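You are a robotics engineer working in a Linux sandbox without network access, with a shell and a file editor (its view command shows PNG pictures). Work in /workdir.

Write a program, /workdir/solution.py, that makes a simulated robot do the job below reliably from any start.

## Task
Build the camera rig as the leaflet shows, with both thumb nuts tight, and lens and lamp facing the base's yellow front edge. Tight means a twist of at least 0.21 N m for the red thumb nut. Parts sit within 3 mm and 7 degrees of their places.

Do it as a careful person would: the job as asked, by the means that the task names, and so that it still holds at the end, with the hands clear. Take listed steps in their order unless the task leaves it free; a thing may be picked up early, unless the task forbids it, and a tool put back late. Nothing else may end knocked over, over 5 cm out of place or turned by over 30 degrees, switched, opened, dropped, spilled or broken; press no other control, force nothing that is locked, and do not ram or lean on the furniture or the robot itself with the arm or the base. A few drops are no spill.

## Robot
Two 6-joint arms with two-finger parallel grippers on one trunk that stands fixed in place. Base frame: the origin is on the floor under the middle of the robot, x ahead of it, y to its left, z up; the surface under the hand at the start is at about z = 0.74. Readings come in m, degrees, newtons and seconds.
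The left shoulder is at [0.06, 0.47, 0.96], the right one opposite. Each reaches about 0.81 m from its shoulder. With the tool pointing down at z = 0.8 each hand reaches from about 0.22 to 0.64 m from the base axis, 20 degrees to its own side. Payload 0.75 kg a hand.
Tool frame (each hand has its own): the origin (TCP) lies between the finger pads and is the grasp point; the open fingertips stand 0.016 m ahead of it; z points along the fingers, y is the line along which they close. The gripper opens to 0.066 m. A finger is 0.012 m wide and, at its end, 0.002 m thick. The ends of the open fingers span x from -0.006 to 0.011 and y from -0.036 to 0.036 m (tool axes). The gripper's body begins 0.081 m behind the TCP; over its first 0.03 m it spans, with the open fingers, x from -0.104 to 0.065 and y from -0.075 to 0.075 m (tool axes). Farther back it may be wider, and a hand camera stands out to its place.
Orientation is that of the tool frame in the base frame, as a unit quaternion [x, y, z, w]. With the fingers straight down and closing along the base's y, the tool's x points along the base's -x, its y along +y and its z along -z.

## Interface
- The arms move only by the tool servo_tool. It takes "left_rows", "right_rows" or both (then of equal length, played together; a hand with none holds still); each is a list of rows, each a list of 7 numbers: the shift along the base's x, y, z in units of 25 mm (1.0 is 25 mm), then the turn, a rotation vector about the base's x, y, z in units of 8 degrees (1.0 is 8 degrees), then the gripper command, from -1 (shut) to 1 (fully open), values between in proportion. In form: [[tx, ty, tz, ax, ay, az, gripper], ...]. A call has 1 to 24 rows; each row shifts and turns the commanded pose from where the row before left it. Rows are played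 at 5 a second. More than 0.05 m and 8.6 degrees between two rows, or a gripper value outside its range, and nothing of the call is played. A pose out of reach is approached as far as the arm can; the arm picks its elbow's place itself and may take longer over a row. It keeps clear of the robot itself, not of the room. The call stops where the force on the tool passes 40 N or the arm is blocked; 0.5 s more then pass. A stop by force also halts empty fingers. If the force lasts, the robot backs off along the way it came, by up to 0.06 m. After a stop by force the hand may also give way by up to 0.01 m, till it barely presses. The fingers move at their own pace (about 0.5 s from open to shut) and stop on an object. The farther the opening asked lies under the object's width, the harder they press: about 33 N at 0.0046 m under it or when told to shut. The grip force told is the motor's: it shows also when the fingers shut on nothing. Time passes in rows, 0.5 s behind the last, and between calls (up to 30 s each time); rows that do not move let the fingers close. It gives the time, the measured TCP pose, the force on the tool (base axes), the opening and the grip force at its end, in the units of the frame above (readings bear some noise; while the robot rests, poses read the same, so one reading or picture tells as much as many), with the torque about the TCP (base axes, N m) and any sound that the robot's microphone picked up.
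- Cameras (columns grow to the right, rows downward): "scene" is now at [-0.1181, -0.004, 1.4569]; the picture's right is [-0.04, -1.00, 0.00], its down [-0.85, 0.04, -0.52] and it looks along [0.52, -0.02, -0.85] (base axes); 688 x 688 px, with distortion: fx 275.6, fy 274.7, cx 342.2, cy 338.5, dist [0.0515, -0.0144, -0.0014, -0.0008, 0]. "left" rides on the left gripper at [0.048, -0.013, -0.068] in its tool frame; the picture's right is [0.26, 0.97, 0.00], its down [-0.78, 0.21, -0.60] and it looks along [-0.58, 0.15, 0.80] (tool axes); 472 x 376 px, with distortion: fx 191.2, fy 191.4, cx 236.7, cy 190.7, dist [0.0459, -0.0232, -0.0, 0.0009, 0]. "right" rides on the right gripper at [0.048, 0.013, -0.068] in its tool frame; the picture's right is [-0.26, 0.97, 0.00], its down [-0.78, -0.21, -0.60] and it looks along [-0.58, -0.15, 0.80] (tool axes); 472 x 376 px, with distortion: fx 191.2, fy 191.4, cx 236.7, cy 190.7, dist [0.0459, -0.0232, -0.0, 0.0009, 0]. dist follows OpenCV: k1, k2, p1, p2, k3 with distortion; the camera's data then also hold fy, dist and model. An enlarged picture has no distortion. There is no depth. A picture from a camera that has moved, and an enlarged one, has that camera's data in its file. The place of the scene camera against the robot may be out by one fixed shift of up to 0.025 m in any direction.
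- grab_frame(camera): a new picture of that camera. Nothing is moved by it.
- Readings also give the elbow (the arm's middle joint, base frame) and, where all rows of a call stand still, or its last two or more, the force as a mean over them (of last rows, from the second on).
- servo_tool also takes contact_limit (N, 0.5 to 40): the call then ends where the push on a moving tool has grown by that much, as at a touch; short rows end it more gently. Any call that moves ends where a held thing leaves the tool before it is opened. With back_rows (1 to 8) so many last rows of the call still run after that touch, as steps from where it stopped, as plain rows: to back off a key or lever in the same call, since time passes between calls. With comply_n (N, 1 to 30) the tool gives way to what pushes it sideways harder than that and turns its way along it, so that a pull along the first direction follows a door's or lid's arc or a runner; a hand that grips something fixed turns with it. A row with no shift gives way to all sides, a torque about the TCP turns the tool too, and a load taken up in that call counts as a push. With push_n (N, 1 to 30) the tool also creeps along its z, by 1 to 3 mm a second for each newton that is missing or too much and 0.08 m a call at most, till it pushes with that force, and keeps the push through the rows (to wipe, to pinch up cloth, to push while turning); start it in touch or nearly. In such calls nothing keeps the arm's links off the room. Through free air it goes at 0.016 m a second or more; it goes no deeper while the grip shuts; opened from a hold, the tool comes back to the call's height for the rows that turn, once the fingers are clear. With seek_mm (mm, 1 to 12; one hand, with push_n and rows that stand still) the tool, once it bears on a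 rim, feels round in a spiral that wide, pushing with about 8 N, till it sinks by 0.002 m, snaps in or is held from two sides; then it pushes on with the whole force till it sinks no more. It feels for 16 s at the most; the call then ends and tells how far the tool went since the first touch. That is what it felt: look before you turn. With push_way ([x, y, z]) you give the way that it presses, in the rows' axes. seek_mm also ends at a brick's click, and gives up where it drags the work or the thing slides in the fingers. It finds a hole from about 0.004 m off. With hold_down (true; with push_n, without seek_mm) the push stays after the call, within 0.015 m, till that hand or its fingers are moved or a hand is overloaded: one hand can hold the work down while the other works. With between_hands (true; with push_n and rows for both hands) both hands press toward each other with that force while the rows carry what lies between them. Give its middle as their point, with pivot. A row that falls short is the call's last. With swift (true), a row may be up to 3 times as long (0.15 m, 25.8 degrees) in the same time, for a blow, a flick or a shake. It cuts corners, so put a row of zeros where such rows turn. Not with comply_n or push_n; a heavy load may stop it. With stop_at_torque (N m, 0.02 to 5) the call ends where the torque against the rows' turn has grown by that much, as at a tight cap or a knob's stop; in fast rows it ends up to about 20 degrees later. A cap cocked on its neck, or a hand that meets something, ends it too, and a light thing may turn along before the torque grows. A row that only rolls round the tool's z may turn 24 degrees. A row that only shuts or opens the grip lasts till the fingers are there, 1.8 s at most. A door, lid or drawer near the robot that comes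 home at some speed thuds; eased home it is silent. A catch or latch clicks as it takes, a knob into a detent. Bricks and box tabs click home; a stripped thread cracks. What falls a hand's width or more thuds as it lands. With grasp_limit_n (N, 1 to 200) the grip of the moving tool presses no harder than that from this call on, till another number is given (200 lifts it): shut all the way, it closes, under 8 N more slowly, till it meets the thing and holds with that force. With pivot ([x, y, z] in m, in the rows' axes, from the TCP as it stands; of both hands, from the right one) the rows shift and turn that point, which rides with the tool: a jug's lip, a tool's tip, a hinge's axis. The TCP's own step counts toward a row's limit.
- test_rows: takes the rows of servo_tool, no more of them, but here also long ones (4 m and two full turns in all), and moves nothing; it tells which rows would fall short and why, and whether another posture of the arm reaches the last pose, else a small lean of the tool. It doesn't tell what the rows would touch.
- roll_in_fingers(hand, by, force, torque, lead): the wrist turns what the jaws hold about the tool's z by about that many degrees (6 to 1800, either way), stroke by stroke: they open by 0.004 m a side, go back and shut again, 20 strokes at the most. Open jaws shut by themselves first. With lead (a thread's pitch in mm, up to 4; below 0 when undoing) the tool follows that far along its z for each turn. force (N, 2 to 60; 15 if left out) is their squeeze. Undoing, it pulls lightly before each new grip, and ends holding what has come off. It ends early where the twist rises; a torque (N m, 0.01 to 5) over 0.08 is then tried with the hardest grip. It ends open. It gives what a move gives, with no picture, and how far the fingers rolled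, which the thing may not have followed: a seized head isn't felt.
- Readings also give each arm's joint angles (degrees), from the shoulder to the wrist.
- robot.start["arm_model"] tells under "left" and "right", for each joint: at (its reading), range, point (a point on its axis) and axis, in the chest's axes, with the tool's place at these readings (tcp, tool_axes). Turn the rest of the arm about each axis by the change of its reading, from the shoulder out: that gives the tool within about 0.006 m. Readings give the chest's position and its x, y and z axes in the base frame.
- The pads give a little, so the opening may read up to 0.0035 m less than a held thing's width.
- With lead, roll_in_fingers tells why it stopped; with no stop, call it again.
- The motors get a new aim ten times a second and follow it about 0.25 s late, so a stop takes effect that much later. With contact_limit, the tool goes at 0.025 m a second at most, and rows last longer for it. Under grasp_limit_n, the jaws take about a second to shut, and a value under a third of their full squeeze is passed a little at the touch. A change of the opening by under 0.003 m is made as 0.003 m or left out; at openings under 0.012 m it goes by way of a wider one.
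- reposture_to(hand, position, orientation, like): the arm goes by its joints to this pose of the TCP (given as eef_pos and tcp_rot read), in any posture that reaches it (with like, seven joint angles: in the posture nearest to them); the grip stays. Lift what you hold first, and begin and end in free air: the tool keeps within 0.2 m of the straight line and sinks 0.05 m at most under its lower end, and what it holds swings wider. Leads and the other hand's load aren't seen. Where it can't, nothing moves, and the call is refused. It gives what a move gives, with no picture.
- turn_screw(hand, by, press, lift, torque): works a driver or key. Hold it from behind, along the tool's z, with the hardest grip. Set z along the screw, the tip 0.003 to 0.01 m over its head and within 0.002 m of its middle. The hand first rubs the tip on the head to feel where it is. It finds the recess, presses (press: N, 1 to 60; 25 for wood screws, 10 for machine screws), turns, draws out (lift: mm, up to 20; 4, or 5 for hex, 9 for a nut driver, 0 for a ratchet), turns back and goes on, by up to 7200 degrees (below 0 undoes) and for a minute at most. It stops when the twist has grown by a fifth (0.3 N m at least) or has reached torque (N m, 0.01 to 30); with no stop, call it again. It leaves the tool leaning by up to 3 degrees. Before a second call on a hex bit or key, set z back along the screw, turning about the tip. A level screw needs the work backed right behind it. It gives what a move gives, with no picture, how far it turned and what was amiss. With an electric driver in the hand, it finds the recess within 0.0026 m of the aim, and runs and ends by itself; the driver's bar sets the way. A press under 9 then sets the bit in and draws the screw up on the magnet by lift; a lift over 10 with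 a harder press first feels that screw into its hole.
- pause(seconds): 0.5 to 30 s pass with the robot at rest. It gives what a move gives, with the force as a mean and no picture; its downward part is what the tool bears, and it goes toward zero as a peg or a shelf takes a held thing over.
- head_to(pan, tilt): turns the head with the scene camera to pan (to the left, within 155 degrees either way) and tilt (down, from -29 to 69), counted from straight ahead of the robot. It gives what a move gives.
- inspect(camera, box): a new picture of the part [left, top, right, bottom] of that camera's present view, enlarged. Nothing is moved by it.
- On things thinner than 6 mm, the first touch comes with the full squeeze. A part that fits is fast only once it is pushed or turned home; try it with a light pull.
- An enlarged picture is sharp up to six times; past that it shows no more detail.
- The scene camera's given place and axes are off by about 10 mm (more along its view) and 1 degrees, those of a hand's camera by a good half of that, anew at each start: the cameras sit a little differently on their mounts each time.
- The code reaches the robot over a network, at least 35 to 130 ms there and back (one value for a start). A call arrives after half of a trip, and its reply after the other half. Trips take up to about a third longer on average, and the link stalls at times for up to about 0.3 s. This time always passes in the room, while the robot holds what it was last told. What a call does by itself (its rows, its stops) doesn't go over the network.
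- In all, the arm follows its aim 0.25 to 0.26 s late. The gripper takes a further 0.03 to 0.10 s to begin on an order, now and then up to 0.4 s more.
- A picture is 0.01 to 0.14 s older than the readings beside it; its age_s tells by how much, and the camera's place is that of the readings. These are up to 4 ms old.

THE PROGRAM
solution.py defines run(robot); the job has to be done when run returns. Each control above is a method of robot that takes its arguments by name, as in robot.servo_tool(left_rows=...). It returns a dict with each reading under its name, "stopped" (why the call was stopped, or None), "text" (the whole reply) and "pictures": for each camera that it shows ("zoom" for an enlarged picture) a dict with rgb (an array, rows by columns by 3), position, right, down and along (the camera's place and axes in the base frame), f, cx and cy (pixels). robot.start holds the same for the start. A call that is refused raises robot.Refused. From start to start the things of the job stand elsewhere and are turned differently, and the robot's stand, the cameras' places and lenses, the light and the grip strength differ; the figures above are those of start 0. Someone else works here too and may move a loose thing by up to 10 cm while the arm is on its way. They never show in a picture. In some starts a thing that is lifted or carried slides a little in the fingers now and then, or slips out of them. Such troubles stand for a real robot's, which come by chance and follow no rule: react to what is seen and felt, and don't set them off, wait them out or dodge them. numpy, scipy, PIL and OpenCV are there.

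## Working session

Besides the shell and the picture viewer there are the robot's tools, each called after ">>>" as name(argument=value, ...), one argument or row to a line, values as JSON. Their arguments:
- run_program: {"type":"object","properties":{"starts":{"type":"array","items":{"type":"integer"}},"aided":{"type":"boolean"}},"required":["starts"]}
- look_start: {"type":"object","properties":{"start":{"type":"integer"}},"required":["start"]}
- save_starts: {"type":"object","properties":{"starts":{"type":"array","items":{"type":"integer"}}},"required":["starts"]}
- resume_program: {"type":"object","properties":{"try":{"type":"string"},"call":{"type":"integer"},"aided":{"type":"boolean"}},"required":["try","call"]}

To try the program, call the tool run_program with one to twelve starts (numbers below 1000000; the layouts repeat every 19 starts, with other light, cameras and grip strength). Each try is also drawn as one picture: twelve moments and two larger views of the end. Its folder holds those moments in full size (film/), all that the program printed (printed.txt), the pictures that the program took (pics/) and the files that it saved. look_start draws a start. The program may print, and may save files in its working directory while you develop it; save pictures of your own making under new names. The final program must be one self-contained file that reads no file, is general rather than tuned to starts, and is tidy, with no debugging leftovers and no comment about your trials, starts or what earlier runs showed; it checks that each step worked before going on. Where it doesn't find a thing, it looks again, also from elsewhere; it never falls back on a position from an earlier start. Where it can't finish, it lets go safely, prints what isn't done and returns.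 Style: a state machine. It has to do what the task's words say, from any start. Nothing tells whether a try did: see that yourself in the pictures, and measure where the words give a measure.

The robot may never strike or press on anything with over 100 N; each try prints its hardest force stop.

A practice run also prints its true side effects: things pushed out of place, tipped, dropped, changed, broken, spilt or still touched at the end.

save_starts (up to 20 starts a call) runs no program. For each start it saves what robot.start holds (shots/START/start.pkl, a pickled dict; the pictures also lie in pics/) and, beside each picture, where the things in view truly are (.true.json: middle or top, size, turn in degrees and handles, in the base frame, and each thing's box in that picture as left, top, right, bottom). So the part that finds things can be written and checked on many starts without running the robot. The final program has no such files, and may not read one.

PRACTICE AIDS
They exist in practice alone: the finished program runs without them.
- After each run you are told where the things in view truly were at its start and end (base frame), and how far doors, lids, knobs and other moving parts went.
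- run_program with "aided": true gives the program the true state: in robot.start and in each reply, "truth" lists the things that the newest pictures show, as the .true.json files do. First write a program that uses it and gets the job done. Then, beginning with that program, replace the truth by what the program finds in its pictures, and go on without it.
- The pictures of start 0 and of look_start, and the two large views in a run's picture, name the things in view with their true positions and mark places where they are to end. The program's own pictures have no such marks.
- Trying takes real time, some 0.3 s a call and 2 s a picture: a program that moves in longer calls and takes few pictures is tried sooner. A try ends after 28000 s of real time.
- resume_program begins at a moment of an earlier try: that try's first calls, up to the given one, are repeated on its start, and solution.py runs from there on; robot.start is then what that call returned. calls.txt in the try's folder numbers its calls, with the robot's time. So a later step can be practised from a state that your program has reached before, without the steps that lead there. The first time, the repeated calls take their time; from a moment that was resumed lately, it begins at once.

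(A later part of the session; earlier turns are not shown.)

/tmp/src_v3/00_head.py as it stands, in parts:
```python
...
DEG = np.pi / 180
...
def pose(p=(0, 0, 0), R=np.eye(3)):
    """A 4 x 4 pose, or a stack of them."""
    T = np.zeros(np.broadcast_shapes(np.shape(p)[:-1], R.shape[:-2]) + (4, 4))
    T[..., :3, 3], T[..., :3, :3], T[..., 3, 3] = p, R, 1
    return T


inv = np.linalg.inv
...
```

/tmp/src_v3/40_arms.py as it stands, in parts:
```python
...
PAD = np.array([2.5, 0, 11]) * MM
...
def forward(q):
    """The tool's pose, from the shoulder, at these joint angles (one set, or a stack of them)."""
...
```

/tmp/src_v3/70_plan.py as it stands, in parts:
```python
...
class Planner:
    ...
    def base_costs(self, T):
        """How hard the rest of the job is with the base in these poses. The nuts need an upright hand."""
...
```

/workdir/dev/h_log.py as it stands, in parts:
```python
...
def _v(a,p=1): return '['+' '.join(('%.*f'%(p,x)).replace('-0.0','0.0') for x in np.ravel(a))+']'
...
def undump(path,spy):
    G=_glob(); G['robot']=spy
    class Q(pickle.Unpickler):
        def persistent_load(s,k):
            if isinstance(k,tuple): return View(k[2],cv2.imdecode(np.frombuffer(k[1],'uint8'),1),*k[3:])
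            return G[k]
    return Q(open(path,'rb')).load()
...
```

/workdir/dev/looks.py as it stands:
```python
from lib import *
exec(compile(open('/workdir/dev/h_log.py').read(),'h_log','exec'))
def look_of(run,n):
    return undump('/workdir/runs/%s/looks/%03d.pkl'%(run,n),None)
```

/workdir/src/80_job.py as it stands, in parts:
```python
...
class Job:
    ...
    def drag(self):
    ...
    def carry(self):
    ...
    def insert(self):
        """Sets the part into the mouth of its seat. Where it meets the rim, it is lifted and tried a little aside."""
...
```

```bash
cd /workdir && awk '/^\[148 /,/^\[211 /' runs/018_start38/out.txt | cut -c1-150 | head -50; echo ......; awk '/^\[71 /,/^\[189 /' runs/018_start39/out.txt | cut -c1-150
```

```text
[148 #106] verify 
  L17 ag0.71 h0.4/0.2 s0.60 f0.55 d0.5/1.1 off[0.0 0.7 0.8]/0.8 E[-1 -1 1] t0
[148 #109] choose 
[148 #109] pick post left w20 c0.8 29>29
  L18 ag0.72 h3.7/0.1 s0.73 f0.58 d1.2/0.3 E[3 3 1] t0
  recapture post rivals 1+0 moved 1.0 (0.0s)
  L19 ag0.71 h0.3/0.1 s0.74 f0.58 d0.8/0.4 E[3 3 1] t0
   slide [0.6 0.1 0.3]/0.4
  L20 ag0.69 h0.5/0.0 s0.71 f0.57 d0.3/0.3 E[3 3 0] t0
   settle [0.3 -0.3 0.3]/0.2
   slide [-0.4 0.0 -1.7]/0.2
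  L21 ag0.68 h0.4/0.1 s0.68 f0.62 d0.3/0.4 E[2 2 0] t0
   settle [-0.3 -0.1 0.3]/0.0
   grip 19.0 32N
   slide [2.0 0.2 6.6]/0.8
  L22 ag0.73 h0.6/0.1 s0.72 f0.67 d1.5/0.9 E[4 2 1] t2
[174 #126] carry 
  L23 ag0.76 h3.7/0.6 s0.66 f0.57 d0.6/2.2 off[-3.2 -3.3 45.3]/2.0 E[0 -0 -0] t1
[183 #131] insert 
   slide [-0.1 2.0 -0.9]/0.4
  L24 ag0.75 h0.5/0.1 s0.63 f0.50 d0.3/0.3 off[0.0 -2.3 25.2]/0.7 E[1 -1 -0] t1
   settle [0.2 0.1 1.3]/0.7
   slide [-0.4 -0.1 -1.6]/0.4 F[1 -2 2]
[190 #138] push_home 
   slide [-0.7 -0.2 -0.5]/0.3 F[2 -1 2]
   slide [-0.8 0.3 -3.7]/0.4 F[-4 9 4]
  L25 ag0.76 h0.5/0.1 s0.63 f0.56 d1.2/1.1 off[1.8 -0.6 0.1]/1.4 E[1 -1 -1] t1
   slide [0.8 -0.5 2.3]/0.3
[198 #146] verify 
  L26 ag0.75 h0.1/0.1 s0.59 f0.47 d1.4/0.8 off[2.7 -1.0 -0.9]/1.3 E[1 -1 -1] t0
the post does not sit right
[198 #149] recover 
 survey S2 tray moved 9 post moved 363 post+13 post+1 nut+1 nut+1 lamp+1 cradle moved 5 cradle+2 microphone+1 camera moved 7 windscreen moved 5 windsc
[211 #158] choose 
......
[71 #37] choose 
[71 #37] drag base right w42 c0.0 0
  L6 ag0.71 h7.6/0.8 s0.81 f0.70 d0.4/0.3 E[0 0 0] t0
  recapture base rivals 1+0 moved 0.2 (0.0s)
  L7 ag0.71 h0.3/0.1 s0.81 f0.71 d0.3/0.0 E[0 0 0] t0
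   slide [-0.3 0.4 -1.0]/0.1
  L8 ag0.71 h0.3/0.0 s0.83 f0.69 d0.2/0.1 E[0 0 0] t0
   settle [-0.8 0.9 -1.4]/0.2
   slide [-0.6 0.4 -0.2]/0.2
  L9 ag0.70 h0.2/0.0 s0.86 f0.70 d0.1/0.1 E[0 0 0] t0
   settle [0.5 0.0 0.3]/0.2
   grip 42.5 26N
   slide [0.6 -0.3 4.0]/0.6
 survey S1 base moved 9 post+1 post+1 nut+1 nut+2 lamp+1 microphone+1 windscreen+2 (1s)
[103 #64] choose 
[103 #64] drag base right w13 c0.0 0
  L10 ag0.77 h1.4/0.4 s0.87 f0.68 d0.7/0.1 E[0 0 0] t0
   slide [0.3 -0.9 0.5]/0.5
  L11 ag0.79 h0.5/0.1 s0.89 f0.71 d0.3/0.0 E[0 0 0] t0
   settle [0.5 -0.8 0.5]/0.5
   slide [0.9 1.1 0.7]/0.3
  L12 ag0.85 h0.2/0.1 s0.91 f0.77 d0.1/0.0 E[0 0 0] t0
   settle [0.0 0.0 0.7]/0.4
   grip 13.0 26N
   !! servo_tool stopped in row 2 (right hand): the force on the tool passed its limit at 40 N (the readings are from after the stop); the commanded p
   slide [0.8 2.1 1.3]/0.3
 survey S2 base moved 10 tray moved 6 post+1 post+1 nut+1 nut+2 lamp+1 microphone+1 windscreen+2 (1s)
[131 #84] choose 
[131 #84] drag base right w13 c0.0 0
  L13 ag0.77 h0.8/0.4 s0.85 f0.66 d0.4/0.1 E[0 0 0] t0
   slide [0.6 0.4 0.6]/0.3
  L14 ag0.82 h0.4/0.1 s0.89 f0.69 d0.2/0.0 E[0 0 0] t0
   settle [0.8 0.8 0.7]/0.2
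   slide [0.5 1.1 0.3]/0.2
  L15 ag0.83 h0.2/0.1 s0.89 f0.59 d0.1/0.0 E[0 0 0] t0
   settle [-0.1 -0.3 0.9]/0.6
   grip 13.0 26N
   slide [-0.9 -1.3 -0.5]/0.2
 survey S3 tray moved 6 post+1 post+1 nut+1 nut+2 lamp+1 microphone+1 windscreen+2 (1s)
[161 #105] choose 
[161 #105] drag base right w13 c0.0 0
  L16 ag0.78 h1.2/0.2 s0.87 f0.75 d0.5/0.1 E[0 0 0] t0
   slide [-0.1 -0.3 0.5]/0.5
  L17 ag0.82 h0.3/0.2 s0.90 f0.71 d0.3/0.2 E[0 0 0] t0
   settle [0.1 0.0 0.3]/0.4
   slide [-0.5 0.4 0.3]/0.3
  L18 ag0.84 h0.2/0.1 s0.91 f0.66 d0.2/0.0 E[0 0 0] t0
   settle [-0.5 0.7 0.1]/0.3
   grip 13.0 26N
   !! servo_tool stopped in row 2 (right hand): the force on the tool passed its limit at 41 N (the readings are from after the stop); the commanded p
   slide [4.3 5.4 2.7]/0.7
 survey S4 base moved 9 tray moved 6 post+1 post+1 nut+1 nut+2 lamp+1 microphone+1 windscreen+2 (1s)
[189 #125] choose 
```

View /workdir/runs/018_start39/looks/S2.jpg

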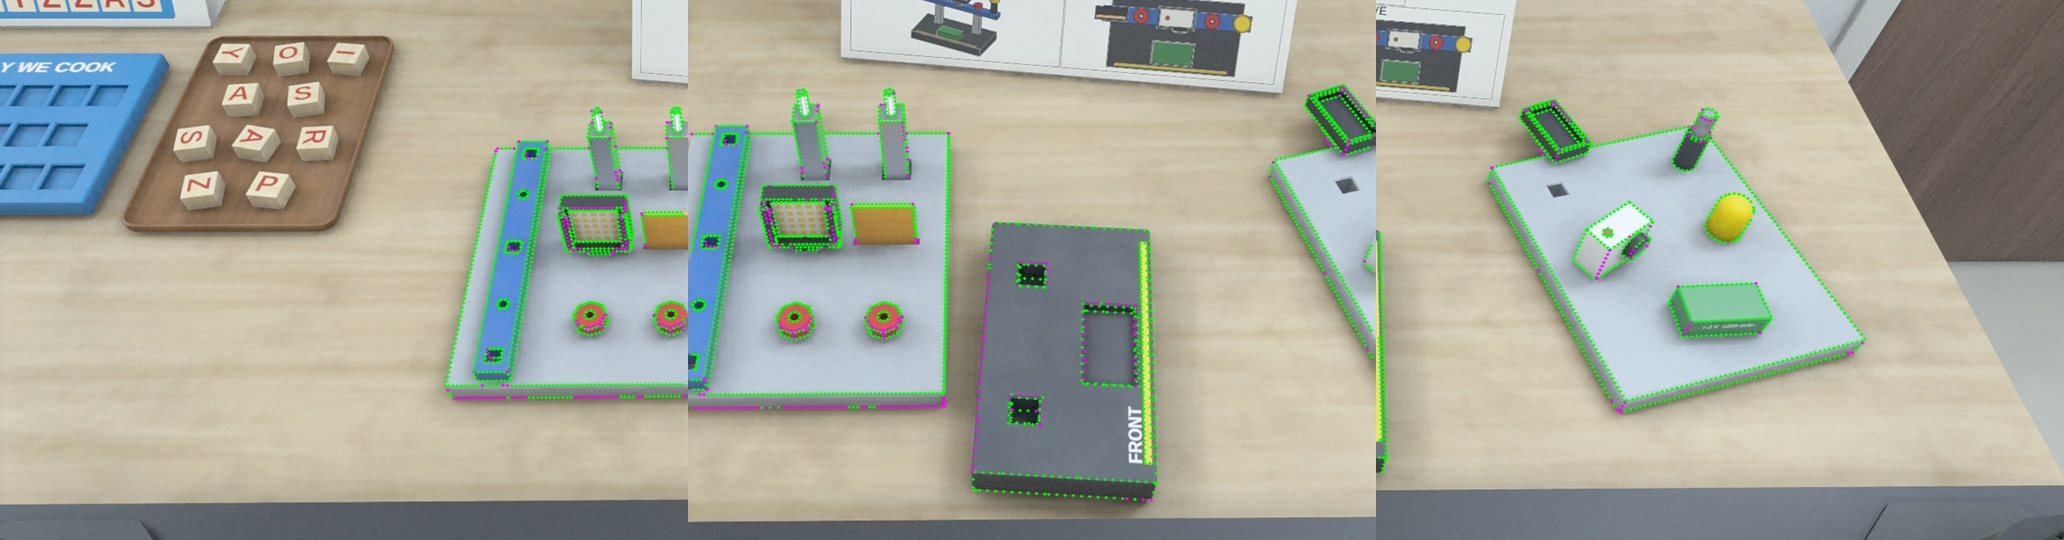

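```bash
cd /workdir/dev && cat > /tmp/p.py <<'E'
import sys; sys.path.insert(0,'/workdir/dev')
from looks import *
P=np.loadtxt('/workdir/runs/018_start39/plays.txt')
sh=np.array([.06,-.47,.96])
for i,r in enumerate(P[:75]):
    if r[0]==0 and i>17:
        a,q=r[1:7],r[7:13]; print(i,_v((forward(q)[:3,3]+sh)*1000,0),'lead',_v((forward(a)[:3,3]-forward(q)[:3,3])*1000,0),'dq',_v((a-q)/DEG),'F',_v(r[13:16],0))
for ck in (37,64,84,105):
    job,_=undump('/workdir/runs/018_start39/ck/%d.pkl'%ck,None)
    m,way=job.planner.drag(); b=job.bench.base
    print(ck,_v(b.pose[:2,3]*1000,0),np.arctan2(b.pose[1,0],b.pose[0,0])/DEG,job.planner.base_costs(b.pose),'->',_v(way[-1][:2,3]*1000,0),np.arctan2(way[-1][1,0],way[-1][0,0])/DEG,job.planner.base_costs(way[-1]),_v(carry(inv(m.hold),PAD)*1000,0))
E
python3 /tmp/p.py
```

```text
Traceback (most recent call last):
  File "/tmp/p.py", line 7, in <module>
    a,q=r[1:7],r[7:13]; print(i,_v((forward(q)[:3,3]+sh)*1000,0),'lead',_v((forward(a)[:3,3]-forward(q)[:3,3])*1000,0),'dq',_v((a-q)/DEG),'F',_v(r[13:16],0))
                                ^^
NameError: name '_v' is not defined
```

```bash
cd /workdir/dev && echo "v_=_v" >> looks.py && sed -i 's/_v(/v_(/g' /tmp/p.py && python3 /tmp/p.py
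```

```text
18 [380 -32 776] lead [-1 4 6] dq [0.2 -0.6 0.0 0.5 -0.3 -0.5] F [1 1 1]
19 [380 -32 776] lead [-1 4 6] dq [0.3 -0.6 -0.1 0.3 -0.2 -0.3] F [-2 -3 4]
20 [379 -33 776] lead [-10 8 14] dq [1.2 -1.5 0.2 0.3 1.0 -0.3] F [9 9 -2]
21 [370 -40 775] lead [-27 19 15] dq [3.1 -1.6 0.1 1.2 1.1 0.4] F [16 7 -4]
22 [355 -42 773] lead [-44 31 17] dq [5.1 -2.0 0.3 2.4 0.5 0.5] F [17 2 -6]
23 [327 -36 772] lead [-53 36 20] dq [6.3 -2.1 -0.2 2.6 0.5 0.4] F [18 -0 -4]
24 [298 -26 771] lead [-53 34 23] dq [6.2 -2.6 0.0 2.7 -0.1 -0.1] F [17 1 -2]
25 [275 -19 773] lead [-50 31 25] dq [5.9 -2.6 -0.1 2.3 -0.1 -0.1] F [15 -1 -3]
26 [259 -12 775] lead [-33 25 25] dq [4.0 -2.5 -0.3 1.8 -0.3 -0.6] F [9 2 -4]
27 [255 -10 775] lead [-22 22 25] dq [2.9 -2.5 -0.5 1.2 -0.5 -0.9] F [8 0 -5]
28 [255 -10 775] lead [-12 21 26] dq [2.0 -2.5 -0.8 0.7 -0.7 -1.2] F [3 -3 -6]
29 [255 -10 775] lead [-3 19 26] dq [1.1 -2.4 -1.0 0.2 -0.8 -1.4] F [1 -4 -5]
30 [255 -10 775] lead [2 7 11] dq [0.0 -0.9 -0.6 0.2 -0.1 0.0] F [-2 -5 -1]
31 [255 -10 775] lead [3 7 11] dq [0.1 -0.9 -0.6 0.0 -0.2 0.0] F [-1 -2 1]
32 [254 -9 816] lead [7 8 22] dq [-0.3 -2.1 -0.6 0.1 -0.4 0.0] F [-1 0 -3]
33 [272 -634 1081] lead [-3 -0 5] dq [-0.4 -1.0 0.0 0.0 -0.1 0.5] F [4 -2 2]
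34 [343 -113 820] lead [3 7 6] dq [0.3 -0.1 -1.3 -0.1 0.2 0.2] F [-4 -6 1]
35 [345 -109 798] lead [7 4 6] dq [-0.3 -0.4 -0.8 -0.2 -0.4 0.1] F [-4 -4 1]
36 [345 -111 778] lead [4 -0 3] dq [-0.2 -0.2 -0.2 -0.4 -0.1 0.7] F [1 1 6]
37 [345 -111 778] lead [4 2 2] dq [-0.2 -0.2 -0.2 -0.1 -0.5 0.6] F [-2 -2 6]
38 [346 -110 778] lead [4 1 3] dq [-0.2 -0.2 -0.2 -0.2 -0.2 0.5] F [-2 -1 6]
39 [346 -110 778] lead [3 1 2] dq [-0.2 -0.2 -0.2 -0.2 -0.2 0.5] F [-2 -0 7]
40 [346 -110 778] lead [5 10 10] dq [0.3 -0.5 -1.5 0.0 0.0 0.5] F [-6 -8 -0]
41 [350 -104 779] lead [5 6 10] dq [0.0 -0.9 -0.6 -0.2 -0.2 0.3] F [2 3 2]
42 [350 -105 779] lead [5 7 10] dq [0.2 -0.9 -0.7 -0.4 -0.4 0.3] F [-0 -0 0]
43 [350 -104 822] lead [8 11 21] dq [0.1 -1.6 -1.6 -0.1 0.1 0.0] F [2 0 -4]
44 [270 -638 1083] lead [-0 2 5] dq [0.1 -1.1 0.0 0.3 -0.2 0.5] F [3 -2 2]
45 [366 -106 822] lead [3 6 8] dq [0.2 -0.4 -1.0 0.0 0.1 0.4] F [-4 -5 1]
46 [368 -106 798] lead [4 -1 4] dq [-0.4 -0.5 0.0 0.1 -0.1 -0.1] F [-0 1 1]
47 [368 -107 779] lead [4 0 4] dq [-0.4 -0.3 -0.4 0.1 0.2 0.2] F [-0 2 2]
48 [369 -106 778] lead [4 0 5] dq [-0.3 -0.4 -0.4 0.0 0.3 0.2] F [-0 0 4]
49 [369 -106 778] lead [4 1 5] dq [-0.3 -0.3 -0.4 0.0 0.2 0.2] F [-1 -1 5]
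50 [367 -109 778] lead [5 -7 12] dq [-1.0 -1.8 0.6 -0.2 0.9 0.2] F [6 10 -6]
51 [366 -111 779] lead [7 -9 12] dq [-1.3 -1.8 0.7 -0.6 0.9 0.1] F [7 14 -4]
52 [366 -112 779] lead [9 -12 12] dq [-1.6 -1.8 0.6 -0.9 1.0 0.1] F [7 14 -4]
53 [366 -113 778] lead [12 -14 11] dq [-1.8 -1.8 0.6 -1.1 0.9 -0.1] F [4 12 -4]
54 [365 -114 779] lead [14 -15 11] dq [-2.1 -1.6 0.5 -1.2 0.9 -0.2] F [5 15 -5]
55 [365 -114 779] lead [5 5 12] dq [-0.1 -1.0 -0.7 0.0 0.3 -0.1] F [-1 -0 -3]
56 [365 -114 779] lead [6 5 11] dq [-0.1 -1.0 -0.7 0.0 0.1 -0.1] F [-1 -1 -0]
57 [365 -112 824] lead [6 6 20] dq [-0.1 -2.1 -0.5 0.1 -0.2 0.0] F [0 2 -2]
58 [271 -632 1082] lead [-3 -1 4] dq [-0.6 -1.1 0.1 0.0 -0.2 -0.6] F [4 -3 3]
59 [363 -116 820] lead [3 7 7] dq [0.3 -0.4 -0.7 0.1 -0.4 0.0] F [-4 -5 1]
60 [364 -113 799] lead [-1 2 3] dq [0.4 -0.5 0.3 -0.2 -0.4 0.3] F [0 1 1]
61 [365 -114 779] lead [-1 2 3] dq [0.4 -0.5 0.2 -0.3 -0.3 0.7] F [1 -0 1]
62 [365 -114 778] lead [-1 2 3] dq [0.4 -0.5 0.1 -0.3 -0.2 0.6] F [1 1 6]
63 [365 -113 779] lead [3 11 11] dq [0.7 -0.7 -1.3 -0.2 0.0 -0.7] F [-5 -8 -2]
64 [377 -102 779] lead [-0 25 12] dq [1.8 -0.6 -1.4 0.6 -2.2 -0.7] F [-8 -17 8]
65 [388 -92 779] lead [5 5 13] dq [0.1 -1.1 -0.8 -0.5 0.3 0.3] F [8 8 -2]
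66 [387 -95 779] lead [6 7 13] dq [0.3 -1.0 -0.9 -0.8 -0.2 0.3] F [5 4 0]
67 [383 -98 821] lead [10 12 24] dq [0.4 -1.5 -2.3 -0.7 0.2 0.1] F [0 0 -3]
68 [270 -640 1085] lead [2 4 7] dq [0.7 -1.4 0.1 0.3 -0.8 0.7] F [2 -3 1]
69 [369 -407 831] lead [0 2 1] dq [0.4 -0.2 0.0 -0.1 -0.1 0.4] F [0 -1 3]
70 [370 -405 809] lead [1 2 2] dq [0.4 -0.4 0.2 0.2 -0.4 -0.5] F [1 0 2]
71 [370 -405 789] lead [0 2 2] dq [0.3 -0.3 0.0 0.2 0.1 -0.3] F [2 -1 3]
72 [370 -405 789] lead [0 2 2] dq [0.3 -0.4 0.0 0.2 0.2 -0.3] F [4 -1 6]
73 [370 -402 836] lead [9 3 11] dq [0.2 -1.4 -0.8 0.0 -0.1 -0.3] F [-1 -2 -4]
74 [358 -65 820] lead [3 2 7] dq [-0.1 -0.6 -0.3 0.2 0.0 -0.4] F [-1 0 1]
37 [473 -97] -14.483678057982988 86.86580819947756 -> [373 -61] -3.8611721880543746 10.946819983230398 [-94 30 24]
64 [356 -63] -3.576804540014541 6.664242892379574 -> [366 16] -0.16447062884561525 4.514960892832169 [0 -58 26]
84 [359 -58] -3.2614132325622895 10.561273909748918 -> [360 -67] -4.126826339547158 6.844358745862238 [20 -58 26]
105 [357 -65] -5.000017465321334 6.247992032676757 -> [368 4] 11.683396181759997 3.8220562752270215 [20 -58 26]
```

```bash
cd /workdir && python3 - <<'E'
import cv2,numpy as np
d='runs/018_start38/looks/'
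a=cv2.imread(d+'026.jpg'); b=cv2.imread(d+'S2.jpg'); c=cv2.imread(d+'S5.jpg')
W=1500
ims=[cv2.resize(m,(W,int(m.shape[0]*W/m.shape[1])),interpolation=cv2.INTER_AREA) for m in (a,b,c)]
cv2.imwrite('pics/a.png',np.vstack(ims))
E
```

```text
(no output)
```

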